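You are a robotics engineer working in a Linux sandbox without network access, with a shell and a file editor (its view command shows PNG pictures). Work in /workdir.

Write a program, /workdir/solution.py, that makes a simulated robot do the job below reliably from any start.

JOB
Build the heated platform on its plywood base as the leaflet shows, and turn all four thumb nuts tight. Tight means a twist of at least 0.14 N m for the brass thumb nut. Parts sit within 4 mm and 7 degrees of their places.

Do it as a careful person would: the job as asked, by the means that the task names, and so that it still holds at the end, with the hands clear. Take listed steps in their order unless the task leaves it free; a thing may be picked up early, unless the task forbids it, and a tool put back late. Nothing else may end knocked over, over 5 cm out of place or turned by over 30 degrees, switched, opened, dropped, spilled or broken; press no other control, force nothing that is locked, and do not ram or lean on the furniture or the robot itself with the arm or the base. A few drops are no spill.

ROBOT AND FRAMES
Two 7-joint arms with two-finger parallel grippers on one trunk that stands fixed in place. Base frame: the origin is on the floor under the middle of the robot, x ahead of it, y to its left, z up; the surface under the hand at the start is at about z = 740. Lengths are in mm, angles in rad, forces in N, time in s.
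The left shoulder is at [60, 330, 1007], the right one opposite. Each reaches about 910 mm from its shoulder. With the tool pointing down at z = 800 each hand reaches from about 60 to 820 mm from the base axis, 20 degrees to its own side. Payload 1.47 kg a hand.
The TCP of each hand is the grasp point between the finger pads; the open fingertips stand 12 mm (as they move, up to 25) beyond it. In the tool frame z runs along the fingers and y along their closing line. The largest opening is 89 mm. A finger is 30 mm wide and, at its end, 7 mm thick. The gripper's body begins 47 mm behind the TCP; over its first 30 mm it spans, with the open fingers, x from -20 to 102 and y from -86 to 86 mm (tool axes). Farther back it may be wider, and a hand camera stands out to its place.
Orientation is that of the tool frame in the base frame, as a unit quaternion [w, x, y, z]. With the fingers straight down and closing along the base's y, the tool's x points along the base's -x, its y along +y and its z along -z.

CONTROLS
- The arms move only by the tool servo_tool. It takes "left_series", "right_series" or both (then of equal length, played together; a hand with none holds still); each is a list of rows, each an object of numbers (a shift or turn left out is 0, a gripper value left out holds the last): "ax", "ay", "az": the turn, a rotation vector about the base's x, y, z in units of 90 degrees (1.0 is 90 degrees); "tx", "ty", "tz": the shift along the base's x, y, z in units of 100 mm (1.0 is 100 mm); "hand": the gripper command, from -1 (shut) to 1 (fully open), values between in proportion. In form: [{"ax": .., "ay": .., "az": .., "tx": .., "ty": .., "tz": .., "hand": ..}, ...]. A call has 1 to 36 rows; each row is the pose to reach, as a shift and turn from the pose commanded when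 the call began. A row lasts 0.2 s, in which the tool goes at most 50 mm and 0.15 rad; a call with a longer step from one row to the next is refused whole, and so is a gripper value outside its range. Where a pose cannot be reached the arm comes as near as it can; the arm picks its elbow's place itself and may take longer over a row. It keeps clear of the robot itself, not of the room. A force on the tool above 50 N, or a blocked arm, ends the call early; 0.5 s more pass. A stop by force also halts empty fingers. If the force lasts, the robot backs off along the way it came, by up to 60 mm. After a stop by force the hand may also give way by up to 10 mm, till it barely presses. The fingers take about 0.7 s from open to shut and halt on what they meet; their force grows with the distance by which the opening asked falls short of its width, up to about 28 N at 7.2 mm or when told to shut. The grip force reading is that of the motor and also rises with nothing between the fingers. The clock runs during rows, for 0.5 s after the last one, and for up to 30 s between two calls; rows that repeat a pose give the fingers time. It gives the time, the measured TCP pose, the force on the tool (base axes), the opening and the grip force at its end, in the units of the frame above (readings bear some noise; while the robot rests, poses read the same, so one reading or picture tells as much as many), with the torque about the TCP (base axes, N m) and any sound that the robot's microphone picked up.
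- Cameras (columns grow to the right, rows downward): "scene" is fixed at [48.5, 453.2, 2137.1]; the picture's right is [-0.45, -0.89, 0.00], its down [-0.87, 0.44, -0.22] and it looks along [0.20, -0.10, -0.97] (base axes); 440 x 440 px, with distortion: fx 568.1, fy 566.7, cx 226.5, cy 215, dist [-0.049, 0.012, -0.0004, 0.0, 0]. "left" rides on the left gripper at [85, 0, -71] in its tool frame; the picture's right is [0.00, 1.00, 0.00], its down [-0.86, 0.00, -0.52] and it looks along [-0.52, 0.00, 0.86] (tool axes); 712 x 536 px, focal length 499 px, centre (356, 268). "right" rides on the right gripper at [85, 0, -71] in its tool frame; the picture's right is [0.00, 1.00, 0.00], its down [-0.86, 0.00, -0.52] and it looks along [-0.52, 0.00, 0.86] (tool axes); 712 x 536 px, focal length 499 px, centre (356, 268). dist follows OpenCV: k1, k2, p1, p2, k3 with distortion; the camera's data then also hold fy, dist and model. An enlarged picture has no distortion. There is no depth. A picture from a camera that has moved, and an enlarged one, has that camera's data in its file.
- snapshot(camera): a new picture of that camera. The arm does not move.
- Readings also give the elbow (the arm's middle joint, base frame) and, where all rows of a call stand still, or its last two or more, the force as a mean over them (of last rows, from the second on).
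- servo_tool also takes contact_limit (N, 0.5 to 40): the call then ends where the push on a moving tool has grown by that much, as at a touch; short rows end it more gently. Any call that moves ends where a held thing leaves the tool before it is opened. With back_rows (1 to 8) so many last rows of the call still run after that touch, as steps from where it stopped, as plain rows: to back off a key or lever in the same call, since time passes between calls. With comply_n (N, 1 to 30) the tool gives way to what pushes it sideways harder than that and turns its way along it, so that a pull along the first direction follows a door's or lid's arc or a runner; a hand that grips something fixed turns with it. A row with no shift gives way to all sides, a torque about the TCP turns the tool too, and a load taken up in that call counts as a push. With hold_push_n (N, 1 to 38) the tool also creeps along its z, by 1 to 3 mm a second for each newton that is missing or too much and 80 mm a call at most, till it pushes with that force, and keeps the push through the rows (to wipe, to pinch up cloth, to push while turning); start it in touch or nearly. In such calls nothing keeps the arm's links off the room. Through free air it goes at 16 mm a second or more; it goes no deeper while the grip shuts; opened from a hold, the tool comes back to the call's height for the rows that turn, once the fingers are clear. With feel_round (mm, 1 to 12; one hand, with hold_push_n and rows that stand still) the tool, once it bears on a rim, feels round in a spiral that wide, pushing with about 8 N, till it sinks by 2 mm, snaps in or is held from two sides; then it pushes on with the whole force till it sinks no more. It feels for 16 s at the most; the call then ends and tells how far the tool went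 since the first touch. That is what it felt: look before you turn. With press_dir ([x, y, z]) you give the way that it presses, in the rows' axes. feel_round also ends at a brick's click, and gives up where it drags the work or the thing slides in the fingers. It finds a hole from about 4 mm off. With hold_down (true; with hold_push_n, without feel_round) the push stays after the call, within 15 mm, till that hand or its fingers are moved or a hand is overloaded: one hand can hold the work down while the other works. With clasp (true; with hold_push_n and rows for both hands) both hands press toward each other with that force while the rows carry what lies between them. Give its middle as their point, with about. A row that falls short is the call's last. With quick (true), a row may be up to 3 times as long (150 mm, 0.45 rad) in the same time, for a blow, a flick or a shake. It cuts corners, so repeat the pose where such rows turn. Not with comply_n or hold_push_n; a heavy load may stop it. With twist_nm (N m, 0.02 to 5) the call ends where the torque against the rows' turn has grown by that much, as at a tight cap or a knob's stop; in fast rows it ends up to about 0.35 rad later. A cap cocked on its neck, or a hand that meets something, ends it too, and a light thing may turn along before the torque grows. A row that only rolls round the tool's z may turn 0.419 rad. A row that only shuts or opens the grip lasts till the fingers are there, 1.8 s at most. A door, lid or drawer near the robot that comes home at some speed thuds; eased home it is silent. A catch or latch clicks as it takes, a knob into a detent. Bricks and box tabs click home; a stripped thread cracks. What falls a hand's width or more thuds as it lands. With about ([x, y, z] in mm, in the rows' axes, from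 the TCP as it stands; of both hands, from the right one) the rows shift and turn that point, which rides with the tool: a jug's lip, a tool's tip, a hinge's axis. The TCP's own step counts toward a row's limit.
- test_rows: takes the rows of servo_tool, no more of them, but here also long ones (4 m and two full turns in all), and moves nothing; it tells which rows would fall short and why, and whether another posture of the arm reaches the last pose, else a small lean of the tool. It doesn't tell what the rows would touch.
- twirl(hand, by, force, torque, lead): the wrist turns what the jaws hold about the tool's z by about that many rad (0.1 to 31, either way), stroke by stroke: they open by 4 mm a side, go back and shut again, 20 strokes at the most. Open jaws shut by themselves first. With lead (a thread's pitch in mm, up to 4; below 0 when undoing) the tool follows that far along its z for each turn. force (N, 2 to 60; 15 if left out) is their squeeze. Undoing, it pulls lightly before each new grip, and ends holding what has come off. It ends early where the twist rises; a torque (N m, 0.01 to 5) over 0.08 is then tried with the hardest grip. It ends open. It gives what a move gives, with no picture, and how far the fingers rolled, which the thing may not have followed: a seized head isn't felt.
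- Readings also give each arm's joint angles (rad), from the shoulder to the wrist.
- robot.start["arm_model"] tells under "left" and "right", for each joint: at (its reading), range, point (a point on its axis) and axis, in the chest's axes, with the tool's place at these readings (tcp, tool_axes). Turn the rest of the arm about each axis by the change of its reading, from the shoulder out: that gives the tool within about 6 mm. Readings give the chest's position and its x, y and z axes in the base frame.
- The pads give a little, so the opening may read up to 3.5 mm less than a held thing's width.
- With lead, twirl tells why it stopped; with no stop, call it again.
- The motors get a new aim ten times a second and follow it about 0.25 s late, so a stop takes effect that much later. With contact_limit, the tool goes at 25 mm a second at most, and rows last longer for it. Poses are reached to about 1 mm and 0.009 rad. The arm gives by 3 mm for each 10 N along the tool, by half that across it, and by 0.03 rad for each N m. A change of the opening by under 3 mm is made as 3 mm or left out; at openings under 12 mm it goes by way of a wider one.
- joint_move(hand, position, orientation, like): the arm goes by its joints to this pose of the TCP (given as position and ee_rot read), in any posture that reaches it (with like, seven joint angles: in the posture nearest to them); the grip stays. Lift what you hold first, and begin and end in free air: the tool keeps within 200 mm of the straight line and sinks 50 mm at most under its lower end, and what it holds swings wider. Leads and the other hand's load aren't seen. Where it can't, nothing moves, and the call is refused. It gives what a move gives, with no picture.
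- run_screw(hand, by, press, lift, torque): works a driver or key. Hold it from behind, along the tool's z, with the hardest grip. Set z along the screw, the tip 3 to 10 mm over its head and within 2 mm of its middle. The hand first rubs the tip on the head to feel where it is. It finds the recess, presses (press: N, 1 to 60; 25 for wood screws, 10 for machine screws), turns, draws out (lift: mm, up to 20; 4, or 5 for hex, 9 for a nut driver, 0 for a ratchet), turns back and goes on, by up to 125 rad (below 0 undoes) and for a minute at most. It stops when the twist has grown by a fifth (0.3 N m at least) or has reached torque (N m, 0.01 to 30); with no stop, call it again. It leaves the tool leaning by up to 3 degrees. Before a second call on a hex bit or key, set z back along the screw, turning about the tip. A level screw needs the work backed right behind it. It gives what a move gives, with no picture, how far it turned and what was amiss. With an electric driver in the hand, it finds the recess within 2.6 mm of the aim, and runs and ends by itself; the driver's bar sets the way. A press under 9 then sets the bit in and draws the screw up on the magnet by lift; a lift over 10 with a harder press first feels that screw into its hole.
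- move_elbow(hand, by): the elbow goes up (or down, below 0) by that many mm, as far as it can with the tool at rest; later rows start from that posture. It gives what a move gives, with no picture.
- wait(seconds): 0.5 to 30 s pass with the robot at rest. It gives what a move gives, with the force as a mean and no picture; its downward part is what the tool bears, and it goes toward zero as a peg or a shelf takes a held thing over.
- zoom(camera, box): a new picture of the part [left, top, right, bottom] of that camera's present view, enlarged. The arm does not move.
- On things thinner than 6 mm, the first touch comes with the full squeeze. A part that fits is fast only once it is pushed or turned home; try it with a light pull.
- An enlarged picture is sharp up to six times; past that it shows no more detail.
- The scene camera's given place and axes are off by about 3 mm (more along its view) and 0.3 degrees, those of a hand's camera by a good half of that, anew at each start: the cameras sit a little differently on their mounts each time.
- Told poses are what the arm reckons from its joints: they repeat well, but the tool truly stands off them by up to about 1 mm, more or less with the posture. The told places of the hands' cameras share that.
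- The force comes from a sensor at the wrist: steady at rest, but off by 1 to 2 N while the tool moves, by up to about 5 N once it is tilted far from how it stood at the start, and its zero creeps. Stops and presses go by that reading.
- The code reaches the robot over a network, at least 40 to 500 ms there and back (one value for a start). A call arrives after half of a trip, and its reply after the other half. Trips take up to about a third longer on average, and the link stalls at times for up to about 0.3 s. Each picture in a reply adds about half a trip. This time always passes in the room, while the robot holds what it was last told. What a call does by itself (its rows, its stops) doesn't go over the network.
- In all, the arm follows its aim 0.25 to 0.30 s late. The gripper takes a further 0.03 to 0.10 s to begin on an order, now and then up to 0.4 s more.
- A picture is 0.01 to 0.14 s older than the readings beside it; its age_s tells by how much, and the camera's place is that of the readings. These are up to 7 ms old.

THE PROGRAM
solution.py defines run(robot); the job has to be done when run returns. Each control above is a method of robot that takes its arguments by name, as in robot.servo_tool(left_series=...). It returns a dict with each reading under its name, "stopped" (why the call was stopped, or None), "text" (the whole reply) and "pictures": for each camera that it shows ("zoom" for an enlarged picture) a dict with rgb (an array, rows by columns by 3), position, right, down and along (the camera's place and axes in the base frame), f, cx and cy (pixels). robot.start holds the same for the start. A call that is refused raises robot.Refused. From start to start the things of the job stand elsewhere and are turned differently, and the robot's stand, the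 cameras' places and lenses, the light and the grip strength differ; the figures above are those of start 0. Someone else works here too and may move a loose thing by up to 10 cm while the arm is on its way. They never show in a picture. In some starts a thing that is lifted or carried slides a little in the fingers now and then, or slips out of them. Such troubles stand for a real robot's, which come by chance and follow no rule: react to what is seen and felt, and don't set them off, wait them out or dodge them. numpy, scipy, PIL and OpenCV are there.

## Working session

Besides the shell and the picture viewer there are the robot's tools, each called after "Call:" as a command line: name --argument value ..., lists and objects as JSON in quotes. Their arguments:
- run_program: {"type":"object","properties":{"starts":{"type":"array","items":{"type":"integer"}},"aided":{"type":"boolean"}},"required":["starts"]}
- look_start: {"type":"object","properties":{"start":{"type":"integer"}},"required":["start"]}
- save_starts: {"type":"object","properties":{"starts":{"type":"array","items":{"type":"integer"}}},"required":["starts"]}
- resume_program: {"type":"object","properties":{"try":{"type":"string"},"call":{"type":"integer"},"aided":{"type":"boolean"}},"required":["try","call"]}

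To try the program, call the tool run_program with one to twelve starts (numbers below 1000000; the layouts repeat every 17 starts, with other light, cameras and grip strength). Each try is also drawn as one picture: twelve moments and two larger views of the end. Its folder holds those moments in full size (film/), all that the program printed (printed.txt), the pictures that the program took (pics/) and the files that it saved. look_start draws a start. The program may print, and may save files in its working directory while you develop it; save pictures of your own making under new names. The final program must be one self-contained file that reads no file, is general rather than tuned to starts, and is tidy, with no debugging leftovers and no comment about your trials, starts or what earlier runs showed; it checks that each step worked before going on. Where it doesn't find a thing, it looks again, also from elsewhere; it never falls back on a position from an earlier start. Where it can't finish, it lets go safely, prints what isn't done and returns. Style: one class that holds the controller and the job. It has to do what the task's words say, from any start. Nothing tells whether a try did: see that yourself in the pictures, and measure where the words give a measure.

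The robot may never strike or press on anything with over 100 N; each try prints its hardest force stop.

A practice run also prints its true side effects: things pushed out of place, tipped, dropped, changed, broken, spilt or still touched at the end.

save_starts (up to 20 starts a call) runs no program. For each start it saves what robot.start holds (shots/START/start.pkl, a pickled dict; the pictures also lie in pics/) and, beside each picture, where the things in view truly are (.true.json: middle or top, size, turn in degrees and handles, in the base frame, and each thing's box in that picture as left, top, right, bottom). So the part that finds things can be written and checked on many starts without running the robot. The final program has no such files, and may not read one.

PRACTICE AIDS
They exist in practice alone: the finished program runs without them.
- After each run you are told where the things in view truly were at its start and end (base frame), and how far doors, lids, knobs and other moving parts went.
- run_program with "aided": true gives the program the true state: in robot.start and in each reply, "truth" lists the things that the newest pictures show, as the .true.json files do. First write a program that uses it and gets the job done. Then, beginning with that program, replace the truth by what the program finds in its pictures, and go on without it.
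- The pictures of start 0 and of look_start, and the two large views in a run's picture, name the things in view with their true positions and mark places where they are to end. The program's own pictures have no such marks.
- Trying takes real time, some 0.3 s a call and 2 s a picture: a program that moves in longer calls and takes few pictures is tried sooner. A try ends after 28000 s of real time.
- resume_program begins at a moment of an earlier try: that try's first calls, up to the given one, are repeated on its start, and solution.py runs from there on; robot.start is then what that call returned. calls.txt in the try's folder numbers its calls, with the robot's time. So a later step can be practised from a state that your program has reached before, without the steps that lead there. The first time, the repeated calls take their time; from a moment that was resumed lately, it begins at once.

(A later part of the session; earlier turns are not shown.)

```bash
cd /workdir; cat src/h_handle.py; cat src/z_job.py; cat tmp/devbase.py tmp/efull.py tmp/equick.py tmp/ehand.py
```

```text
    # ------------------------------------------------------------------------------------------------------ planning

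    def crowd(self, kind, where, margin, but):
        """What a hand on a part in this pose has to keep clear of."""
        centre, reach = apply(where, kind.middle), kind.radius + 45
        floor = centre + np.vstack([shifts_within(reach, 3), shifts_within(300, 15)])
        floor[:, 2] = self.level_at(floor)
        points = np.vstack([apply(self.mat, MAT.points), apply(self.base, BOARD.points),
                            *(apply(place, skin(shape, 2.0)) for shape, place, *_ in
                              [(FITTINGS, self.base), (FENCES, self.base), *self.solids(but)[3:]])])
        points = np.vstack([points[norm((points - centre)[:, :2], 1) < reach + 15], points[::9]])
        leaflet = apply(self.leaflet, skin(LEAFLET, 7.0))
        margins = np.repeat([1.2, margin, margin + 6], [len(floor), len(points), len(leaflet)])
        points = np.vstack([floor, points, leaflet])
        near = norm(points - centre, 1) < 380
        return Record(points=points[near], margins=margins[near])

    def free_spots(self, thing, arms, span):
        """Clear places on the mat that the arms reach well, for a part that stretches by span to either side."""
        def room_at(points):
            rim = (MAT_HALF + 15 - np.abs(apply(inv(self.mat), points)[:, :2])).min(1)
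            return np.min([rim] + [distance(shape, apply(inv(where), points + 4 * Z)) for shape, where, _ in self.solids()[1:]], 0)
        spots, count = apply(self.mat, lattice(*(spaced(-h, h, 15) for h in MAT_HALF - 25), [0])), int(np.ceil(norm(span) / 20))
        room = np.min([room_at(spots + span * k / max(count, 1)) for k in range(-count, count + 1)], 0)
        room -= max(thing.kind.radius - norm(span), 12)
        costs = norm(spots - thing.pose[:3, 3], 1) / 500 + np.maximum(45 - room, 0) / 15
        for reach in (norm((spots - arm.chain.points[0])[:, :2], 1) for arm in arms):
            costs += np.maximum(np.abs(reach - 470) - 130, 0) / 25
        costs[room < 8] = np.inf
        for _ in range(3):
            if np.isfinite(costs.min()):
                spot = spots[costs.argmin()]
                yield Record(at=spot, cost=costs.min(), crowd=self.crowd(thing.kind, pose(spot), 5.0, thing))
                costs[norm(spots - spot, 1) < 70] = np.inf

    def ways_to_set_down(self, thing, arm):
        """Places and poses, no farther from upright than now, that this arm and the ones to follow reach."""
        kind, goals, spots = thing.kind, [], {}
        arms = self.arms if kind.slat else [arm, min(self.arms, key=lambda a: norm(a.chain.points[0] - self.base[:3, 3]))]
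        for rest in kind.rests[kind is WALL:] + kind.leaning:
            turns, on_axis = np.arccos(rest[2, 2]) / (PI / 2) * (kind.axis is not Y), stands_on_axis(kind, rest)
            half = np.ptp(apply(rest, kind.points), axis=0)[:2] / 2
            span = AXES[half.argmax()] * np.ptp(half) * (kind.radius > 45)
            for k in range(0 if turns > quarter_turns(kind, thing.pose) + 0.1 else 1 if on_axis else 8):
                heading, key = spin(Z, k * PI / 4), k % 4 * span.any()
                if key not in spots:
                    spots[key] = list(self.free_spots(thing, arms, apply(heading, span)))
                for spot in spots[key]:
                    poses = equals(kind, pose(spot.at) @ heading @ on_floor(kind, rest))
                    goals += [Record(pose=where, crowd=spot.crowd, cost=spot.cost + 12 * turns)
                              for where in poses[::12 if kind.axis is Z and not on_axis else 1]]
        return goals

    def plan_handover(self, kind, picks, goals, play):
        """A grasp that lifts a slat from its side and holds it out, half upright, for the other hand's grasp."""
        found = []
        for (giver, taker), heading in itertools.product(itertools.permutations(self.arms), (0, 0.5, -0.5)):
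            where = pose(HANDOVER, Z * heading) @ spin(X, -np.sign(taker.chain.points[0][1]) * PI / 4)
            alone = Record(points=np.zeros((0, 3)), margins=np.zeros(0))
            take = best_grasp(kind, [Record(pose=where, crowd=alone, cost=0)], goals, 0.6, (16, play[1]), [taker], self.effort)
            if take and take.cost < 7:
                hand = apply(where @ take.tool, np.vstack([skin(s, 4.0) for s in (fingers(take.openings[0]), knuckles(take.openings[0]), WRIST)]))
                crowd = Record(points=hand, margins=np.full(len(hand), 10.0))
                give = best_grasp(kind, picks, [Record(pose=p, crowd=crowd, cost=take.cost) for p in equals(kind, where)],
                                  STEEPEST, play, [giver], self.effort)
                if give:
                    give.then = take
                    found.append(give)
        return min(found, key=lambda g: g.cost, default=None)

    def plan(self, thing, seat):
        """A grasp that takes a part to its seat or, with seat None, to a better place and way to lie."""
        kind, upright = thing.kind, quarter_turns(thing.kind, thing.pose) == 0
        for margins, play in (((3.0, 1.5), (10, 6)), ((1.2, 0.4), (6, 4))) if seat is None or upright or kind.slat else ():
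            crowd = self.crowd(kind, thing.pose, margins[0], thing)
            picks = [Record(pose=where, crowd=crowd, cost=0) for where in spun(kind, thing.pose)]
            if seat is None:
                grasps = [best_grasp(kind, picks, self.ways_to_set_down(thing, arm), STEEPEST, play, [arm], self.effort)
                          for arm in self.arms]
                grasp = min(filter(None, grasps), key=lambda g: g.cost, default=None)
            else:
                crowd = self.crowd(kind, self.base @ seat, margins[1], thing)
                goals = [Record(pose=where, crowd=crowd, cost=0) for where in equals(kind, self.base @ seat)]
                grasp = (best_grasp(kind, picks, goals, 0.6, play, self.arms, self.effort) if upright
                         else self.plan_handover(kind, picks, goals, play))
            if grasp:
                return grasp
        return None

    def lies_under(self, thing, by, grow):
        """Whether the part, shifted so, would have another part over it."""
        points = apply(shifted(thing.pose, by), thing.kind.points[::2])
        return any(hides(other.kind.shape, apply(inv(other.pose), points[0] + 9999 * Z), apply(inv(other.pose), points),
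                         grow).any() for other in self.loose() if other is not thing)

    def way_out(self, thing, tool, width):
        """The shortest level shift that brings a part, with the hand on it, out from under the other parts."""
        if not self.lies_under(thing, 0, -2):
            return None
        body, hand = apply(thing.pose, thing.kind.points), apply(tool, skin(fingers(width), 4.0))
        body = body[np.abs(body[:, 2] - body[:, 2].mean()) < 0.3 * np.ptp(body[:, 2])]
        ways = [unit(apply(spin(Z, k * PI / 18), thing.pose[:3, 0]) * [1, 1, 0]) for k in range(36)]
        for length in range(4, 140, 4):
            ways = [way for way in ways if self.overlap(np.vstack([body, hand]) + way * length, thing) < -0.5]
            for way in ways:
                if not self.lies_under(thing, way * length, 4):
                    return way * length
        return None


def run(robot):
    PlatformBuilder(robot).build()


import pickle, time, os, traceback, base64, zlib
np.set_printoptions(precision=2, suppress=True, linewidth=200)
FINGER = {0: [186.6, 710.2, 1004.6, 390.3, 30.7, 1064.0], 1: [329.7, 488.7, 1029.3, 385.2, 70.7, 1053.4], 2: [406.4, 495.5, 1086.9, 390.9, 27.1, 1049.6], 3: [405.0, 482.4, 1043.5, 496.7, 22.1, 1043.9], 4: [186.5, 710.3, 1097.0, 461.7, 30.3, 1014.0], 5: [359.0, 531.2, 1096.0, 454.9, 85.6, 1003.8], 6: [419.4, 484.6, 1035.3, 455.5, 81.3, 1027.5], 7: [186.6, 710.1, 988.1, 387.5, 52.1, 1077.4], 8: [401.1, 500.7, 1095.9, 456.9, 76.6, 1028.3], 9: [353.6, 473.7, 1096.1, 390.8, 25.1, 1096.4], 10: [397.5, 532.3, 1086.8, 387.9, 54.6, 1092.1], 11: [358.4, 532.1, 1096.0, 390.3, 35.2, 1091.9], 12: [412.4, 472.6, 1095.8, 462.2, 14.5, 1004.6], 13: [359.5, 400.0, 1084.2, 460.6, 41.1, 1026.6], 14: [397.6, 502.3, 1054.5, 461.9, 27.5, 1082.7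], 15: [347.5, 539.4, 1022.2, 459.5, 56.5, 1033.5], 16: [378.9, 508.9, 1070.5, 458.3, 64.3, 1015.5]}
KINDS = dict(S=SPACER, W=WALL, B=BLOCK, M=MOTOR, H=HEATER, C=BAR, N=NUT, G=GEARED, I=IDLER)
def kidx(k): return [i for i, x in enumerate(BIG_FIRST) if x is k][0]
def fp(p): return f"{p[:3, 3]} r{np.degrees(Rotation.from_matrix(p[:3, :3]).as_rotvec())}"
def dp(a, b): return f"d{(b - a)[:3, 3]} r{np.degrees(turn_between(a, b))}"
_fit = fit
FITS = []
def fit(views, shape, *a, **k):
    r = _fit(views, shape, *a, **k); FITS.append((shape, r[1])); return r
class Dev(PlatformBuilder):
    tries = 4
    def __init__(s, robot, state=None):
        s.n = 0; s.t0 = time.time(); s.f = open('log.txt', 'w'); s.views = []; s.truth = None; s.depth = 0
        super().__init__(robot)
        s.layout = min(FINGER, key=lambda k: norm(np.array(FINGER[k]) - np.r_[robot.start['left_position'], robot.start['right_position']]))
        if state: s.load(state)
    def log(s, *a, out=False):
        t = f"[{s.n} {s.readings['time_s']:.0f}s] " + ' '.join(map(str, a)); s.f.write(t + '\n'); s.f.flush()
        if out: print(t)
    def call(s, control, **k):
        t = s.readings['time_s']
        try: r = super().call(control, **k)
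        except s.robot.Refused as e:
            s.log('   REFUSED', control, e, out=True); raise
        s.n += 1
        if r.get('truth'): s.truth = r['truth']
        if control in ('snapshot', 'zoom'): return r
        side = k.get('hand') or ('left' if 'left_series' in k else 'right')
        rows = k.get(side + '_series')
        o = {a: b for a, b in k.items() if not a.endswith('series') and a != 'hand'}
        d = f"{len(rows)}r {np.array([rows[-1].get(a, 0) * 100 for a in ('tx', 'ty', 'tz')])} h{rows[-1].get('hand', 9):.2f}" if rows else control
        s.log('    ', side[0], d, o or '', f"{r['time_s'] - t:.1f}s ->", np.array(r[side + '_position']), 'F', np.array(r[side + '_force']), 'T', np.array(r[side + '_wrist_torque']), 'o', r[side + '_opening'], r[side + '_finger_force'], (r['stopped'] or '')[:60])
        extra = [l for l in r['text'].split('\n') if l and not l.startswith(('left_', 'right_', 'chest', 'time_s', 'truth'))]
        if any('reach' in l or 'short' in l for l in extra): s.log('       SHORT', r[side + '_joint angles'], ' | '.join(extra)[:400], out=True)
        elif control != 'servo_tool' or 'hold_push_n' in k or any('sound' in l or 'hear' in l for l in extra): s.log('       TEXT', ' | '.join(extra)[:600])
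        return r
    def look(s, arm, points=None):
        v = super().look(arm, points); v.n = s.n; s.views.append(v); s.views = s.views[-4:]
        os.makedirs('v', exist_ok=True)
        cv2.imwrite(f'v/{s.n}.png', v.rgb[..., ::-1])
        pickle.dump(dict(camera=v.camera, f=v.f, centre=v.centre, tool=v.tool, opening=s.opening(arm), side=arm.side, truth=s.truth, state=s.state()), open(f'v/{s.n}.pkl', 'wb'))
        return v
    def draw(s, since, items):
        for v in s.views:
            if v.n > since:
                im = v.rgb[..., ::-1].copy()
                for sh, T in items:
                    for p in edges_in(v, sh, T, [(a, b, 0) for a, b in items if a is not sh])[1]: cv2.circle(im, (int(p[0] * 8), int(p[1] * 8)), 7, (0, 255, 0), -1, cv2.LINE_AA, 3)
                cv2.imwrite(f'v/{v.n}.jpg', im)
    def state(s):
        ti = lambda t: None if t is None else next((i for i, x in enumerate(s.things) if x is t), None)
        return dict(n=s.n, layout=getattr(s, 'layout', 0), mat=s.mat, base=s.base, leaflet=s.leaflet, last_seen=s.last_seen, things=[{**vars(t), 'kind': kidx(t.kind)} for t in s.things],
                    stands=[([i for i, k in enumerate(BIG_FIRST) if k.stand is sh][0], T) for sh, T in s.stands], ghosts=[(kidx(k), T) for k, T in s.ghosts],
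                    arms=[{**{k: v for k, v in vars(a).items() if k not in ('chain', 'held')}, 'chain': vars(a.chain), 'held': ti(a.held)} for a in s.arms])
    def load(s, d):
        s.n, s.layout, s.mat, s.base, s.leaflet, s.last_seen = (d[k] for k in ('n', 'layout', 'mat', 'base', 'leaflet', 'last_seen'))
        s.things = [Record(**{**t, 'kind': BIG_FIRST[t['kind']]}) for t in d['things']]
        s.stands = [(BIG_FIRST[i].stand, T) for i, T in d['stands']]; s.ghosts = [(BIG_FIRST[i], T) for i, T in d['ghosts']]
        for a, e in zip(s.arms, d['arms']):
            vars(a).update({**e, 'chain': Record(**e['chain']), 'held': None if e['held'] is None else s.things[e['held']]})
    def save(s):
        os.makedirs('st', exist_ok=True); pickle.dump(s.state(), open(f'st/{s.n}.pkl', 'wb')); s.log('STATE saved')
    def true_of(s, kind, where):
        if not s.truth: return ''
        ts = s.truth['things'] if isinstance(s.truth, dict) else s.truth
        c = apply(where, kind.middle); ts = [t for t in ts if 'centre' in t]
        t = min(ts, key=lambda t: norm(np.array(t['centre']) - c), default=None)
        return f"truth {t['name']} {np.array(t['centre']) - c} yaw {t.get('yaw')} tilt {t.get('tilt')}" if t and norm(np.array(t['centre']) - c) < 15 else 'no truth'
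    def inspect(s, arm, thing):
        n, b = s.n, thing.pose; FITS.clear()
        try: super().inspect(arm, thing)
        finally:
            s.draw(n, [(thing.kind.shape, thing.pose)]); s.log('  inspect', thing.kind.name, fp(thing.pose), dp(b, thing.pose), np.array([f[1] for f in FITS]), s.true_of(thing.kind, thing.pose))
    def measure(s, arm, with_base):
        n, h, b, kind = s.n, arm.hold, s.base, arm.held.kind; FITS.clear()
        try: return super().measure(arm, with_base)
        finally:
            w = s.views[-1].tool @ arm.hold
            s.draw(n, [(kind.shape, w)] + [(BASE, s.base)] * with_base); s.log('  measure hold', dp(h, arm.hold), 'base', dp(b, s.base), np.array([f[1] for f in FITS]), 'in base', fp(inv(s.base) @ w), s.true_of(kind, w))
    def choose(s, kind, seat):
        t = time.process_time(); thing, g, direct = r = super().choose(kind, seat)
        s.log(' choose', kind.name, thing.pose[:3, 3], 'direct' if direct else 'RELAY', g.arm.side, f'cost {g.cost:.1f} w {g.width} open {g.openings} tool', fp(g.tool), 'tilts', [round(np.degrees(np.arccos(min(1, -(p @ g.tool)[2, 2])))) for p in (g.pose, g.goal)], f'{time.process_time() - t:.1f}cpu')
        return r
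    def fits(s, kind, where, seat):
        r = super().fits(kind, where, seat)
        if gap(where, s.base @ seat)[0] < 30: s.log('  fits', r, dp(aligned(kind, where, s.base @ seat), where))
        return r
    def lower(s, arm, tool, force):
        r = super().lower(arm, tool, force); s.log('  lower left', round(r, 2), dp(tool, s.tool(arm))); return r
    def advance(s, kind, seat):
        s.left -= 1
        if s.left < 0: raise KeyboardInterrupt
        try: return super().advance(kind, seat)
        except s.troubles as e: s.log('TROUBLE', kind.name, e, '' if isinstance(e, RuntimeError) else traceback.format_exc(), out=True); raise
    def install(s, kind, seat):
        s.left = s.tries; t = s.readings['time_s']
        try: r = super().install(kind, seat)
        except KeyboardInterrupt: r = False
        s.log('INSTALL', kind.name, seat[:3, 3], r, f"{s.readings['time_s'] - t:.0f}s real {time.time() - s.t0:.0f}", out=not r); s.save(); return r
    def survey(s):
        super().survey(); s.log('survey missing', [k.name for k in BIG_FIRST if s.missing(k)], 'base', fp(s.base), f'real {time.time() - s.t0:.0f}', out=True); s.save()
    def some(s, text):
        "text like S0 S1 W0 H0:-22"
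        for w in text.split():
            kind = KINDS[w[0]]; seat = np.array([x for k, x in STEPS if k is kind][0][int(w[1])], float)
            if ':' in w: seat[2] += float(w.split(':')[1])
            s.install(kind, pose(seat))
    def review(s, arm, thing, seat):
        n = s.n; FITS.clear(); super().review(arm, thing, seat)
        s.draw(n, [(thing.kind.shape, thing.pose)]); s.log('  review', np.array([f[1] for f in FITS]), 'in base', (inv(s.base) @ thing.pose)[:3, 3], s.true_of(thing.kind, thing.pose))
    def tighten(s, nut):
        if s.skip(nut): return
        try: super().tighten(nut)
        except RuntimeError as e: s.log('TROUBLE tighten', e, out=True); raise
    drop = staticmethod(lambda thing: None)
    def play(s, arm, poses, width=None, **o):
        k = s.drop(arm.held) if arm.held and not o and width is None and len(poses) > 3 and not getattr(arm.held, 'dropped', 0) else None
        if k is None: return super().play(arm, poses, width, **o)
        arm.held.dropped = 1; k = min(k, len(poses) - 1); rows = []
        for i, p in enumerate(poses[:k + 2]):
            rows.append(dict(zip(("tx", "ty", "tz", "ax", "ay", "az"), map(float, np.r_[(p[:3, 3] - arm.aim[:3, 3]) / 100, turn_between(arm.aim, p) / (PI / 2)]))))
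            if i >= k: rows[-1]['hand'] = float(2 * (s.opening(arm) + 14) / FULL_OPENING - 1)
        s.log('DROP', arm.held.kind.name, k, 'from', arm.aim[:3, 3], 'at', poses[k - 1][:3, 3])
        s.call('servo_tool', **{arm.side + '_series': rows}); s.take_aim(arm); s.dropped.append(arm.held.kind)
        s.grip(arm, 0); s.log('DROP did not fall', out=True)
    dropped = []
    def hand_over(s, giver, g):
        s.log(' handover to', g.arm.side, fp(g.tool)); n = s.n; FITS.clear()
        try: super().hand_over(giver, g)
        finally: s.log('  handover fits', np.array([f[1] for f in FITS]))
    def skip(s, nut): return False
    def hunt(s, kind, seat):
        m = [k.name for k in BIG_FIRST if s.missing(k)]; t = s.readings['time_s']; old = list(s.things)
        try: super().hunt(kind, seat)
        finally:
            if m: s.log('HUNT', m, '->', [k.name for k in BIG_FIRST if s.missing(k)], [(x.kind.name, fp(x.pose), round(x.score, 2)) for x in s.things if all(x is not o for o in old)], f"{s.readings['time_s'] - t:.0f}s", out=True)

def run(robot):
    b = Dev(robot); b.tries = 6
    b.build()

def run(robot):
    b = Dev(robot); b.tries = 7
    b.skip = lambda nut: sum(t.kind is NUT and t.seat is not None for t in b.things) != 2
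    b.build()

def run(robot):
    b = Dev(robot); b.tries = 7
    rng = np.random.default_rng(b.layout)
    b.drop = lambda t: None if t.kind is BAR else int(rng.choice([2, 2, 3, 3, 4, 5]))
    b.survey()
    b.some('S0 S1 W0 W1')
    if b.loose(BAR):
        thing, g, _ = b.choose(BAR, pose((0, 46, 27)))
        if b.pick(thing, g):
            arm = g.arm; where = b.tool(arm) @ arm.hold
            up = shifted(arm.aim, 35 * Z)
            b.move(arm, up, turned_about(up, where[:3, 3] + 35 * Z, where[:3, 0] * 0.95))
            b.grip(arm, 30); arm.held = None
            b.things = [t for t in b.things if t.kind is not BAR or t is thing]; b.forget(thing, where[:3, 3])
            b.hunt(BAR, pose((0, 46, 27)))
            b.things = [t for t in b.things if t.kind is not BAR or quarter_turns(BAR, t.pose)]
            b.some('C0:-1.6')
    b.withdraw()
```

```bash
cd /workdir; cat src/i_hands.py
```

```text
    # ------------------------------------------------------------------------------------------------------ handling

    def pick(self, thing, grasp):
        """Takes a part. Gives False, with the hand still empty, if a close look calls for another grasp."""
        arm, before = grasp.arm, thing.pose
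        self.travel(arm, grasp.pose @ grasp.tool @ pose(-STANDOFF * Z), grasp.openings[0])
        self.inspect(arm, thing)
        shift, turn = gap(before, thing.pose)
        if shift > 4 or turn > 0.2:
            return False
        tool, empty = thing.pose @ inv(before) @ grasp.pose @ grasp.tool, self.reading(arm, "force")[2]
        slide = self.way_out(thing, tool, grasp.width)
        self.take(thing, grasp, tool)
        if slide is not None:
            self.move(arm, shifted(arm.aim, slide + 0.3 * Z), step=5, contact_limit=10)
        arm.origin = arm.aim
        if self.move(arm, shifted(arm.aim, 8 * Z), step=5, contact_limit=15) or self.reading(arm, "force")[2] < empty - 3:
            self.move(arm, arm.origin, step=2.4, contact_limit=10)
            self.release(arm, grasp.openings[0])
            raise RuntimeError("it is caught on something")
        return True

    def take(self, thing, grasp, tool):
        """Goes in to the tool's pose and shuts the fingers on the part."""
        arm = grasp.arm
        self.reach_in(arm, tool)
        miss = (inv(self.tool(arm)) @ tool)[:3, 3]
        self.grip(arm, 0)
        if not max(2, grasp.width - 4.5) < self.opening(arm) < grasp.width + 1.5:
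            self.grip(arm, grasp.openings[0])
            self.back_off(arm)
            raise RuntimeError("the fingers did not close on it")
        arm.held = thing
        arm.hold = arm.first_hold = pose(miss * [1, 0, 1]) @ inv(grasp.tool)

    def hand_over(self, giver, grasp):
        """Has the other hand take the part that one hand holds out."""
        arm, thing = grasp.arm, giver.held
        where = aligned(thing.kind, grasp.pose, self.measure(giver, False))
        if gap(where, grasp.pose)[1] > 0.35:
            raise RuntimeError("it has turned too far in the fingers")
        self.travel(arm, where @ grasp.tool @ pose(-3 * STANDOFF * Z), grasp.openings[0])
        if self.move(arm, where @ grasp.tool @ pose(-STANDOFF * Z), step=20):
            raise RuntimeError("the hands cannot come together")
        others = [(shape(round(self.opening(giver))), self.tool(giver), 1) for shape in (fingers, knuckles)]
        where, _ = fit([self.look(arm)], thing.kind.shape, where, (1.5, 1.5, 1, 0.01, 0.005, 0.01), 3, others, where)
        self.take(thing, grasp, where @ grasp.tool)
        giver.held, arm.origin = None, pose(giver.origin[:3, 3] + 12 * Z, upright(arm.aim))
        self.grip(giver, self.opening(giver) + 16)
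        self.move(giver, giver.aim @ pose(-3 * STANDOFF * Z), step=25)

    def reach_in(self, arm, tool):
        if self.move(arm, tool @ pose(-0.8 * STANDOFF * Z), tool, step=5, contact_limit=7):
            self.back_off(arm)
            raise RuntimeError("the fingers met something on the way in")

    def back_off(self, arm):
        self.move(arm, arm.aim @ pose(-STANDOFF * Z), step=14)

    def close_look(self, arm, kind, where):
        corners = kind.middle + (extent_of(kind.shape) - kind.middle) * (1 + 8 / kind.radius)
        return self.look(arm, apply(where, corners))

    def examine(self, view, thing, others):
        """The likeliest pose of a part that is about where it was, lying in any way, and the share of edges borne out."""
        def ranked(fits):
            return sorted(fits, key=lambda f: -f[1])
        def possible(fits):
            return [f for f in fits if self.overlap(apply(f[0], kind.points[::2]), thing) < 2.5]
        kind = thing.kind
        fits = ranked([fit([view], kind.shape, thing.pose, LYING, 2, others), settle([view], kind, kind.shape, thing.pose, 4, others)])[:1]
        found = fits[0]
        if found[1] < 0.85 or quarter_turns(kind, found[0]):
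            readings = readings_of(view, cover(view, [(kind.shape, found[0])]), kind, ways_to_rest(kind, False), self.level_at, others)
            fits += [(p, s - 0.04) for p, s in possible(settle([view], kind, kind.shape, r.pose, r.reach, others) for r in readings)]
            found = best_double(view, kind, ranked(fits)[0], others)
        if found[1] < 0.75:
            fits = possible(settle_leaning(view, kind, p, others, self.relief(kind, p, thing)) for p, _ in ranked(fits)[:3])
            found = ranked([found, *fits])[0]
        return found

    def inspect(self, arm, thing):
        """Measures a part that is not held from close by. Forgets it if it isn't there."""
        kind, others = thing.kind, self.solids_near(thing.pose[:3, 3], thing.kind.radius + 60, thing)
        view = self.close_look(arm, kind, thing.pose)
        where, share = self.examine(view, thing, others)
        if share < (0.47 if right_colour(view, kind, where, others) else 0.7):
            self.ghosts += [(kind, thing.pose)] * int(thing.score < 0.8)
            self.forget(thing, thing.pose[:3, 3])
            raise RuntimeError("it is not where it was")
        thing.pose = where

    def measure_hold(self, arm, views):
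        """Finds how the held part sits in the fingers; it may have slid or turned between them.

        A wall that is held by its faces shows only its edge, so its depth and tilt are left as they are.
        """
        def shown(where):
            return share_shown(views[-1], kind.shape, where, ()) ** 0.3
        kind, tool = arm.held.kind, views[0].tool
        free = 0.03 if kind is WALL and abs(arm.hold[1, 1]) > 0.9 else 1
        guesses = turns_within(tool @ arm.hold, 0.4 * free, max(1 / kind.radius, 0.025), apply(inv(arm.hold), 16 * Z), tool[:3, 1])
        shifts = lattice(spaced(-12, 12, 0.75), [0], spaced(-12 * free, 12 * free, 0.75)) @ tool[:3, :3].T
        found = search(views[-1], kind.shape, guesses, shifts, 0.75, ())
        guesses = [tool @ arm.hold] + [where for _, where in sorted(found, key=lambda f: -f[0] * shown(f[1]))[:3]]
        fits = [fit(views, kind.shape, guess, (3, 0.3, 3 * free, 0.006, 0.1 * free, 0.006), axes=tool) for guess in guesses]
        where, share = max((fits[0][0], fits[0][1] + 0.04), *fits[1:], key=lambda f: f[1] * shown(f[0]))
        if share < 0.4:
            raise RuntimeError("it does not sit in the fingers as it should")
        first = tool @ arm.first_hold
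        near, near_share = fit(views, kind.shape, where, (0.5, 0.3, 0.5, 0.006, 0.02, 0.006), axes=tool, mean=first)
        if gap(near, first)[0] < 1.4 and gap(near, first)[1] < 0.04 and near_share > 0.75 * share:
            arm.hold = inv(tool) @ near
        else:
            arm.hold = arm.first_hold = inv(tool) @ where

    def measure(self, arm, with_base):
        """Measures the held part and, in the same pictures, the base. Gives the part's pose."""
        kind = arm.held.kind
        views = [self.look(arm)] if with_base or kind.radius > 45 else []
        if kind.radius <= 45:
            views.append(self.close_look(arm, kind, self.tool(arm) @ arm.hold))
        self.check_load(arm)
        self.measure_hold(arm, views)
        where = views[0].tool @ arm.hold
        if with_base:
            self.measure_base(views[:1], [(kind.shape, where, 0.7)])
        return where

    def line_up(self, arm, goal, entry, on_base):
        """Brings the held part just above a goal, given on the base or the table. Gives the tool's pose at the goal."""
        for _ in range(3):
            where = self.measure(arm, on_base)
            tool = aligned(arm.held.kind, where, self.base @ goal if on_base else goal) @ inv(arm.hold)
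            hover = shifted(tool, Z * (entry + 5))
            shift, turn = gap(arm.aim, hover)
            if turn > 0.5:
                raise RuntimeError("it has turned too far in the fingers")
            if self.move(arm, shifted(hover, Z * max(0, (arm.aim - hover)[2, 3])), hover, step=5, contact_limit=8):
                raise RuntimeError("it met something on the way down")
            self.trim_aim(arm)
            if shift < 20 and turn < 0.08:
                break
        return tool

    def lower(self, arm, tool, force):
        """Goes gently down to just past a pose, or to a touch. Gives how far above that pose the tool stands."""
        self.move(arm, shifted(tool, -1.5 * Z), step=2.4, contact_limit=force)
        return (self.tool(arm) - tool)[2, 3]

    def release(self, arm, opening):
        thing, arm.held = arm.held, None
        thing.pose = self.tool(arm) @ arm.hold
        self.grip(arm, opening)
        self.back_off(arm)

    def set_down(self, grasp):
        arm = grasp.arm
        self.lower(arm, self.line_up(arm, grasp.goal, 0, False), 3)
        thing = arm.held
        self.release(arm, grasp.openings[1])
        self.inspect(arm, thing)

    def fits(self, kind, where, seat):
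        """Whether all of a part lies close to where it belongs."""
        goal = aligned(kind, where, self.base @ seat)
        miss = apply(where, kind.points) - apply(goal, kind.points)
        return max(norm(miss[:, :2], 1).max(), np.abs(miss[:, 2]).max()) < 3.3 and gap(where, goal)[1] < 0.11

    def review(self, arm, thing, seat):
        """Measures a part that should be in or near a seat."""
        kind, goal = thing.kind, aligned(thing.kind, thing.pose, self.base @ seat)
        others = self.solids_near(goal[:3, 3], kind.radius + 60, thing)
        where, share = fit([self.close_look(arm, kind, goal)], kind.shape, goal, SEATED, 3, others)
        if share > 0.65:
            thing.pose = where
        else:
            self.inspect(arm, thing)

    def sound(self, arm, seat):
        """Feels how far down a held wall reaches, by a touch on the board beside its slots."""
        hold = arm.hold
        tool = self.line_up(arm, shifted(seat, (0, 7.5 * np.sign(seat[1, 3]), WALL.entry)), 12, True)
        sunk = self.lower(arm, tool, 3)
        arm.hold = arm.first_hold = inv(tool) @ shifted(tool @ hold, -sunk * Z)
        self.move(arm, shifted(arm.aim, 6 * Z), step=5)

    def insert(self, arm, seat):
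        """Lowers the held part into its seat. Where it stops short, lifts it, measures anew and aims a little aside."""
        kind = arm.held.kind
        for aside in (0, 0, X, -X, Y, -Y):
            if kind is WALL:
                self.sound(arm, seat)
            tool = self.line_up(arm, shifted(seat, 0.8 * aside), kind.entry, True)
            if self.lower(arm, tool, 4) < min(3.3, kind.entry / 2) and self.fits(kind, self.measure(arm, True), seat):
                return
            self.move(arm, shifted(arm.aim, Z * (kind.entry + 7 - (arm.aim - tool)[2, 3])), step=5, contact_limit=12)
            self.trim_aim(arm)
        raise RuntimeError("it does not go in")

    def twirl(self, arm, nut, by):
        """Centres the open fingers on a nut and turns it by an angle or to a stop. Gives whether the twist rose."""
        self.move(arm, pose(nut.pose[:3, 3] + NUT_DEPTH * Z, upright(arm.aim)), step=5, width=32, contact_limit=7)
        reply = self.call("twirl", hand=arm.side, by=float(by), torque=TWIST, lead=float(np.sign(by) * PITCH))
        self.take_aim(arm)
        before, nut.wound = nut.wound, nut.wound + reply["fingers rolled"]
        sunk = np.diff(np.clip(np.array([before, nut.wound]) * PITCH / (2 * PI), 0, THREAD))
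        nut.pose = shifted(nut.pose, -sunk * Z)
        return "rose to the torque" in (reply["stopped"] or "")

    def tighten(self, nut):
        """Turns a nut that stands on its stud down till it is tight. One that jams on the way is undone again."""
        arm = min(self.arms, key=lambda a: gap(a.aim, nut.pose)[0])
        self.travel(arm, pose(nut.pose[:3, 3] + (NUT_DEPTH + STANDOFF) * Z, upright(arm.aim)), 32)
        self.measure_base([self.look(arm)])
        self.review(arm, nut, inv(self.base) @ nut.pose)
        if norm((nut.pose - self.base @ nut.seat)[:2, 3]) > 5:
            nut.seat = None
            raise RuntimeError("it has come off its stud")
        self.reach_in(arm, pose(nut.pose[:3, 3] + NUT_DEPTH * Z, upright(arm.aim)))
        tight = any(self.twirl(arm, nut, 13.5) for _ in range(5))
        jammed = tight and nut.wound * PITCH / (2 * PI) < THREAD - 2
        if jammed:
            self.twirl(arm, nut, -nut.wound - 2)
            nut.wound = 0
        self.grip(arm, 32)
        self.back_off(arm)
        if jammed or not tight:
            raise RuntimeError("it jammed on the thread" if jammed else "it did not get tight")

    def let_go(self, arm):
        """Puts whatever the hand still holds back where it came from, by touch."""
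        thing = arm.held
        self.move(arm, self.raised(arm, arm.aim), step=5, contact_limit=25)
        self.travel(arm, shifted(arm.origin, 30 * Z))
        self.lower(arm, shifted(arm.origin, -15 * Z), 3)
        self.release(arm, min(self.opening(arm) + 8, FULL_OPENING))
        self.forget(thing, thing.pose[:3, 3])

    # ------------------------------------------------------------------------------------------------------ the steps

    def choose(self, kind, seat):
        """A loose part and a grasp for it, and whether that leads straight to the seat. One on the base comes first."""
        things = sorted(self.loose(kind), key=lambda t: (t.failures, gap(t.pose, self.base @ seat)[0]))
        astray = [thing for thing in things if self.level_at(thing.pose[None, :3, 3])[0] > MAT_TOP + 5]
        for group in (astray, things):
            for goal, thing in itertools.product((seat, None), group):
                grasp = self.plan(thing, goal)
                if grasp:
                    return thing, grasp, goal is not None
        self.forget(things[0], things[0].pose[:3, 3])
        raise RuntimeError("no grasp is in reach")

    def fetch(self, kind, seat):
        """Takes one part into the seat, or one move nearer to it."""
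        thing, first, direct = self.choose(kind, seat)
        grasp = first.then or first
        arm = grasp.arm
        try:
            if not self.pick(thing, first):
                return
            if first.then:
                self.travel(first.arm, first.goal @ first.tool)
                self.hand_over(first.arm, grasp)
            self.travel(arm, self.raised(arm, grasp.goal @ grasp.tool))
            if not direct:
                return self.set_down(grasp)
            self.insert(arm, seat)
            self.release(arm, grasp.openings[1])
            self.review(arm, thing, seat)
            if not self.fits(kind, thing.pose, seat):
                raise RuntimeError("it did not stay in its seat")
        except self.troubles:
            thing.failures += 1
            first.arm.failed.append(first.joints)
            raise

    def advance(self, kind, seat):
        """One attempt at a seat. A nut goes as far as the start of its thread."""
        def arrivals():
            return [thing for thing in self.loose(kind) if self.fits(kind, thing.pose, goal)]
        goal = shifted(seat, THREAD * (kind is NUT) * Z)
        if self.last_seen is not None or not self.loose(kind):
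            self.hunt(kind, goal)
        if not arrivals():
            self.fetch(kind, goal)
        for thing in arrivals()[:1]:
            thing.seat = seat

    def install(self, kind, seat):
        """Works at one seat till it is filled. Gives whether that came about."""
        for _ in range(16):
            try:
                for arm in self.arms:
                    if arm.held:
                        self.let_go(arm)
                part = next((thing for thing in self.things if thing.seat is seat), None)
                if part is None:
                    self.advance(kind, seat)
                    continue
                if kind is NUT:
                    self.tighten(part)
                return True
            except self.troubles as trouble:
                print(f"{kind.name}: {trouble}")
        return False

    def withdraw(self):
        """Sets down anything that is still held, and takes both hands out of the way."""
        for arm in self.arms:
            try:
                if arm.held:
                    self.let_go(arm)
                if self.leaflet is not None:
                    self.park(arm)
            except self.troubles as trouble:
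                print(f"withdrawing: {trouble}")

    def build(self):
        steps = [(kind, pose(seat)) for kind, seats in STEPS for seat in seats]
        try:
            self.survey()
            while steps and self.install(*steps[0]):
                steps.pop(0)
        except self.troubles as trouble:
            print(f"survey: {trouble}")
        self.withdraw()
        print("Not fitted: " + ", ".join(kind.name for kind, _ in steps) if steps else "The platform is built.")
```

```bash
cd /workdir; ls runs; grep -l "slipped" runs/01[0-6]*/printed.txt; grep -h "slipped" runs/01[0-6]*/printed.txt | cut -c1-150; cat tmp/lib.py; cat tmp/ed.py; cat lg
```

```text
002_start1
003_start0
004_start0
005_start0
006_start0
006_start12
007_start12
008_start0
008_start1
008_start2
008_start3
008_start4
008_start5
009_start10
009_start11
009_start12
009_start13
009_start14
009_start15
009_start16
009_start6
009_start7
009_start8
009_start9
010_start0
010_start3
010_start4
010_start8
011_start12
011_start18
011_start22
011_start31
012_start31
013_start31
014_start28
014_start30
014_start33
014_start48
015_start35
015_start36
015_start41
015_start50
016_start35
016_start39
016_start40
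016_start50
017_start17
017_start20
017_start25
017_start27
runs/014_start28/printed.txt
runs/014_start33/printed.txt
runs/015_start35/printed.txt
runs/016_start40/printed.txt
runs/016_start50/printed.txt
[302 760s] TROUBLE thumb nut it slipped out of the fingers
thumb nut: it slipped out of the fingers
[360 871s] TROUBLE thumb nut it slipped out of the fingers
thumb nut: it slipped out of the fingers
[242 387s] TROUBLE wall it slipped out of the fingers
wall: it slipped out of the fingers
[218 337s] TROUBLE heater it slipped out of the fingers 
heater: it slipped out of the fingers
[61 113s] TROUBLE spacer it slipped out of the fingers 
spacer: it slipped out of the fingers
import sys,pickle,glob,os
_src=''.join(open(f).read() for f in sorted(glob.glob('/workdir/src/[a-y]_*.py')))
open('/workdir/tmp/_all.py','w').write(_src)
sys.path.insert(0,'/workdir/tmp')
from _all import *
np.set_printoptions(precision=3,suppress=True,linewidth=170)
def pic(f):
    d=pickle.load(open(f,'rb'))
    return list(d['pictures'].values())[0] if 'pictures' in d else d
def rect(v,T,xr,yr,ppm=4,grid=10):
    "rectify on plane z=0 of frame T; columns along x, rows along -y"
    xs=np.arange(xr[0],xr[1],1/ppm); ys=np.arange(yr[1],yr[0],-1/ppm)
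    P=np.stack([*np.meshgrid(xs,ys),np.zeros((len(ys),len(xs)))],-1)
    im=cv2.remap(v.rgb,project(v,apply(T,P)).astype(np.float32),None,cv2.INTER_CUBIC)[...,::-1].copy()
    ov=im.copy()
    for x in np.arange(np.ceil(xr[0]/grid)*grid,xr[1],grid):
        u=int(round((x-xr[0])*ppm)); cv2.line(ov,(u,0),(u,9999),(0,255,0),1); cv2.putText(im,f'{x:g}',(u+1,10),0,0.35,(0,0,255),1);cv2.putText(ov,f'{x:g}',(u+1,10),0,0.35,(0,0,255),1)
    for y in np.arange(np.ceil(yr[0]/grid)*grid,yr[1],grid):
        u=int(round((yr[1]-y)*ppm)); cv2.line(ov,(0,u),(9999,u),(0,255,0),1); cv2.putText(im,f'{y:g}',(0,u-1),0,0.35,(0,0,255),1);cv2.putText(ov,f'{y:g}',(0,u-1),0,0.35,(0,0,255),1)
    return cv2.addWeighted(im,0.7,ov,0.3,0)
def draw(v,items,im=None,col=(0,255,0)):
    im=v.rgb[...,::-1].copy() if im is None else im
    for sh,T in items:
        _,px,_=edges_in(v,sh,T)
        for p in px: cv2.circle(im,(int(p[0]*8),int(p[1]*8)),8,col,-1,cv2.LINE_AA,3)
    return im
def mont(ims,cols,out='/workdir/tmp/a.png',scale=1):
    ims=[cv2.resize(i,None,fx=scale,fy=scale,interpolation=cv2.INTER_AREA) if scale!=1 else i for i in ims]
    H=max(i.shape[0] for i in ims);W=max(i.shape[1] for i in ims)
    ims=[np.pad(i,((0,H-i.shape[0]),(0,W-i.shape[1]),(0,0))) for i in ims]
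    while len(ims)%cols: ims.append(ims[0]*0)
    cv2.imwrite(out,np.vstack([np.hstack(ims[i:i+cols]) for i in range(0,len(ims),cols)]))
def bundle(make,par,groups,poses,fixed=(),reach=(2,1.2,0.7,0.4,0.3),pspread=(2,2,2,.006,.006,.006),dspread=2.0):
    """fit dims par (dict) of shape make(par) with one pose per group of views"""
    par=dict(par); par0=dict(par); keys=[k for k in par if k not in fixed]; poses=[p.copy() for p in poses]; p0=[p.copy() for p in poses]
    alle=all_edges
    for rc in reach:
      for rep in range(2):
        sh=make(par); shs=[]
        for k in keys:
            e=1e-4; s=make({**par,k:par[k]+e})
            if len(s.points)!=len(sh.points): e=-e; s=make({**par,k:par[k]+e})
            shs.append((s,e))
        A=[];b=[];w=[];wd=[];n=len(keys)+6*len(groups)
        for gi,g in enumerate(groups):
            T=poses[gi]
            for v in g:
                eye=apply(inv(T),v.eye); P,tg=alle(sh,eye); m=~hides(sh,eye,P,-0.12); W=apply(T,P); m&=shows(v,W)
                if not m.any(): continue
                W=W[m]; px=project(v,W); al=unit(project(v,W+0.1*tg[m]@T[:3,:3].T)-px); nr=al[:,::-1]*[-1,1]
                sc=scale_at(v,W.mean(0)); width=max(rc*sc,2.5); off,cl,_=nearest_steps(v,px,nr,width)
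                mv=np.stack([project(v,W+0.01*d)-px for d in np.eye(3)],-1)/0.01; sl=np.einsum('ni,nij->nj',nr,mv)
                J=np.zeros((len(W),n))
                for j,(s,e) in enumerate(shs):
                    Q=alle(s,eye)[0]
                    if len(Q)==len(P): J[:,j]=np.sum(sl*(apply(T,Q[m])-W),1)/e
                J[:,len(keys)+6*gi:len(keys)+6*gi+6]=np.c_[sl,np.cross(W-T[:3,3],sl)]
                A.append(J/sc);b.append(off/sc);w.append(cl/((0.6/sc)**2+0.05**2));wd.append(np.full(len(W),width/2.5/sc))
        A=np.vstack(A);b,w,wd=map(np.concatenate,(b,w,wd))
        pr=np.r_[np.full(len(keys),1/dspread**2),np.tile(1/np.square(pspread),len(groups))]
        pull=np.r_[[par0[k]-par[k] for k in keys],np.concatenate([np.r_[a[:3,3]-T[:3,3],turn_between(T,a)] for a,T in zip(p0,poses)])]*pr
        x=np.zeros(n)
        for _ in range(4):
            r=w/(1+((b-A@x)/wd)**2)**2; H=A.T@(r[:,None]*A)+np.diag(pr); x=np.linalg.solve(H,A.T@(r*b)+pull)
        for j,k in enumerate(keys): par[k]+=x[j]
        for gi,T in enumerate(poses):
            c=x[len(keys)+6*gi:][:6]; poses[gi]=pose(T[:3,3]+c[:3],pose(turn=c[3:])[:3,:3]@T[:3,:3])
    sd=np.sqrt(np.diag(np.linalg.inv(H)))
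    print(' '.join(f'{k}={par[k]:.2f}({sd[j]:.2f})' for j,k in enumerate(keys)), '| med res %.3f'%np.median(np.abs((b-A@x)[w>0])))
    return par,poses


def tview(p):
    v=view_of(p); v.tool=pose(p['tool'][:3,3],v.camera[:3,:3]@CAMERA[:3,:3].T); o=round(p['opening']*2)/2
    v.screens=[(fingers(o),v.tool,.4),(knuckles(o),v.tool,0)]; return seen_from(v,v.tool@CAMERA)
import time,json
offs=[(0,0),(100,-50),(0,-100),(100,100),(50,0),(150,0),(100,-100),(100,100),(100,-100),(100,50),(100,50),(200,50),(0,0),(200,-50),(150,50),(50,-50),(100,50)]
def survey(s):
    d=glob.glob(f'/workdir/runs/00[89]_start{s}')[0]; out=[]
    for ks in ((0,),(1,2,3)):
        own=[tview(pic(f'{d}/sv{k}.pkl')) for k in ks]; C=true_camera(own); out+=[seen_from(v,v.tool@C) for v in own]
    return out
def fresh(s,cls=PlatformBuilder):
    st=pickle.load(open(f'/workdir/shots/{s}/start.pkl','rb')); return cls(Record(start=st,Refused=KeyError))
def dump(b,f):
    K=BIG_FIRST.index if 0 else (lambda k:[i for i,x in enumerate(BIG_FIRST) if x is k][0])
    pickle.dump(dict(mat=b.mat,base=b.base,leaflet=b.leaflet,things=[(K(t.kind),t.pose,t.score) for t in b.things],stands=[([i for i,k in enumerate(BIG_FIRST) if k.stand is sh][0],T) for sh,T in b.stands]),open(f,'wb'))
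def world(s):
    b=fresh(s); d=pickle.load(open(f'/workdir/tmp/world{s}.pkl','rb')); b.mat,b.base,b.leaflet=d['mat'],d['base'],d['leaflet']
    b.things=[Record(kind=BIG_FIRST[i],pose=T,score=sc,seat=None,failures=0) for i,T,sc in d['things']]; b.stands=[(BIG_FIRST[i].stand,T) for i,T in d['stands']]
    return b
def rv(run,n):
    d=pickle.load(open(f'/workdir/runs/{run}/v/{n}.pkl','rb')); rgb=cv2.imread(f'/workdir/runs/{run}/v/{n}.png')[...,::-1].copy(); o=round(d['opening']*2)/2
    v=Record(camera=d['camera'],eye=d['camera'][:3,3],f=d['f'],rgb=rgb,size=np.array(rgb.shape[1::-1]),centre=d['centre'],cache={},tool=d['tool'],side=d['side'],state=d['state'],opening=d['opening'])
    v.screens=[(fingers(o),v.tool,.4),(knuckles(o),v.tool,0)]; return v
def restore(d,s=None):
    b=fresh(d['layout'] if s is None else s)
    b.mat,b.base,b.leaflet,b.last_seen=(d[k] for k in ('mat','base','leaflet','last_seen'))
    b.things=[Record(**{**t,'kind':BIG_FIRST[t['kind']]}) for t in d['things']]
    b.stands=[(BIG_FIRST[i].stand,T) for i,T in d['stands']]
    for a,e in zip(b.arms,d['arms']): vars(a).update({**e,'chain':Record(**e['chain']),'held':None if e['held'] is None else b.things[e['held']]})
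    return b
def truth(s,name):
    return [t for f in sorted(glob.glob(f'/workdir/shots/{s}/pics/*.true.json')) for t in json.load(open(f))['things'] if name in t['name']]
def fp(p): return f"{p[:3, 3]} r{np.degrees(Rotation.from_matrix(p[:3, :3]).as_rotvec())}"
def tr(run,n,name):
    t=pickle.load(open(f'/workdir/runs/{run}/v/{n}.pkl','rb')).get('truth') or []
    t=t['things'] if isinstance(t,dict) else t
    return [x for x in t if name in x['name'] and 'centre' in x]
def vns(run): return sorted(int(os.path.basename(f)[:-4]) for f in glob.glob(f'/workdir/runs/{run}/v/*.pkl'))
def drops(run):
    import re
    for l in open(f'/workdir/runs/{run}/log.txt'):
        m=re.match(r'\[(\d+) \d+s\] DROP ([a-z ]+) (\d+) from \[(.*?)\] at \[(.*?)\]',l)
        if m: yield int(m[1]),m[2],int(m[3]),np.fromstring(m[5],sep=' ')
def sub(f,a,b,c=1):
    f='/workdir/src/'+f if '/' not in f else f
    s=open(f).read(); assert s.count(a)>=1,(f,a); assert c==0 or s.count(a)==1,(f,a,s.count(a)); open(f,'w').write(s.replace(a,b))
def between(f,a,b,new):
    f='/workdir/src/'+f if '/' not in f else f
    s=open(f).read(); i=s.index(a); j=s.index(b,i) if b else len(s); open(f,'w').write(s[:i]+new+s[j:])
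#!/bin/bash
# lg run from to [all]
awk -v a=$2 -v b=$3 '{n=substr($1,2)+0; if(n>=a&&n<=b)print}' runs/$1/log.txt | grep -v STATE | { if [ -z "$4" ]; then grep -v -E '^\[[0-9]+ [0-9]+s\]      [lr] [0-9]+r .*[0-9] $'; else cat; fi; } | sed -E 's/ h9.00//; s/ +/ /g; s/\[ /[/g; s/ \]/]/g; s/\(left hand\): //; s/the force on the tool changed.*//; s/left joints allow[^|]*\|//; s/truth [a-z ]+\[/tr[/; s/.contact_limit.: /cl/; s/ T \[[^]]*\]//' | cut -c1-${W:-230}
```

```bash
cd /workdir; grep -h -i "handover" runs/017_start2[57]/log.txt runs/017_start17/log.txt runs/017_start20/log.txt | cut -c1-200; cat tmp/t44.py; cat tmp/t45.py
```

```text
[414 1159s]  handover to left [ 0.    0.   12.89] r[180.   0.   0.]
[422 1173s]   handover fits [0.96 0.93 0.91 0.93 0.96 1.  ]
from lib import *
# dry run: one part of a kind lies in each rest near its origin
def stage(s,kind):
    b=world(s)
    for arm in b.arms: b.readings[arm.side+'_joint angles']=posture(arm.chain,arm.rest)
    for k,seats in STEPS:
        if k is kind: return b,seats
        for seat in seats:
            if b.loose(k): t=b.loose(k)[0]; t.seat=pose(seat); t.pose=b.base@t.seat
def legs(b,thing,seat):
    out=[]; kind=thing.kind
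    for leg in range(5):
        t=time.time()
        try: thing,g0,direct=b.choose(kind,seat)
        except RuntimeError as e: return out+['FAIL']
        for g in (g0,g0.then):
          if g:
            tl=[np.degrees(np.arccos(min(1,-(p@g.tool)[2,2]))) for p in (g.pose,g.goal)]
            out.append(f"{'' if direct else '>'}{g.arm.side[0].upper()}{g.cost:.1f}(%.0f,%.0f)"%tuple(tl)+f'w{g.width}'+(f'{g.tool[:3,3].round()}' if kind.slat else '')+('!' if g.openings[0]-g.width<7 else ''))
        out.append('%.0fs'%(time.time()-t))
        if direct: return out
        thing.pose=g0.goal
        if kind is NUT:
            q=quarter_turns(NUT,thing.pose); ax=thing.pose[:3,2]; w=turned(thing.pose,swing(ax,Z if q==0 else -Z if q==2 else unit(ax*[1,1,0]))); w[2,3]=750+(8,10.9,5)[q]; thing.pose=w
    return out+['LOOP']
K=dict(S=SPACER, W=WALL, B=BLOCK, M=MOTOR, H=HEATER, C=BAR, N=NUT, G=GEARED, I=IDLER)
if __name__=='__main__':
  rng=np.random.default_rng(0)
  for s in map(int,sys.argv[2:]):
    for kind in [K[c] for c in sys.argv[1]]:
      for ri,rest in enumerate(kind.rests):
        if ri==0 and not kind.stand or kind is WALL and ri==0: continue
        b,seats=stage(s,kind); L=b.loose(kind)
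        if not L: continue
        i=rng.integers(len(L)); thing=L[i]; seat=pose(seats[i%len(seats)])
        b.things=[t for t in b.things if t.kind is not kind or t is thing]
        for _ in range(200):
            p=thing.pose[:3,3]+rng.normal(0,35,3); p[2]=b.level_at(p[None])[0]
            w=pose(p,Z*(np.arctan2(thing.pose[1,0],thing.pose[0,0])+rng.normal(0,.3 if kind.radius>45 else 9)))@on_floor(kind,rest)
            if b.overlap(apply(w,kind.points),thing)<0.3: break
        thing.pose=w
        print(s,kind.name,ri,w[:3,3].round(),' '.join(legs(b,thing,seat)),flush=True)
from lib import *
import re
NAMES={k.name:k for k in BIG_FIRST}
def replay(run,n,kind):
    v=rv(run,n); b=restore(v.state); b.close_look=lambda *a:v
    c=[t for t in b.things if t.kind is kind]
    th=min(c,key=lambda t:norm(project(v,apply(t.pose,kind.middle))-v.size/2)+gap(t.pose,v.tool)[0]*3); before=th.pose
    try: b.inspect(b.arms[0],th)
    except RuntimeError as e: return v,b,th,before,None
    return v,b,th,before,th.pose
if __name__=='__main__':
  for run in sys.argv[1:]:
    cnt=0; t0=time.time()
    for l in open(f'/workdir/runs/{run}/log.txt'):
        m=re.match(r'\[(\d+) \d+s\]   inspect ([a-z ]+) \[(.*?)\] r\[(.*?)\]',l)
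        if not m: continue
        n=int(m[1]); kind=NAMES[m[2]]; old=pose(np.fromstring(m[3],sep=' '),np.radians(np.fromstring(m[4],sep=' ')))
        v,b,th,before,new=replay(run,n,kind); cnt+=1
        if new is None: print(run,n,kind.name,'gone', 'old same' if gap(old,before)[0]<0.02 else 'OLD FOUND'); continue
        d=gap(aligned(kind,old,new),old)
        if d[0]>0.7 or d[1]>0.04: print(run,n,kind.name,'old',fp(old),'new',fp(new),np.round(d,2))
    print(run,cnt,'%.0fs'%(time.time()-t0))
```

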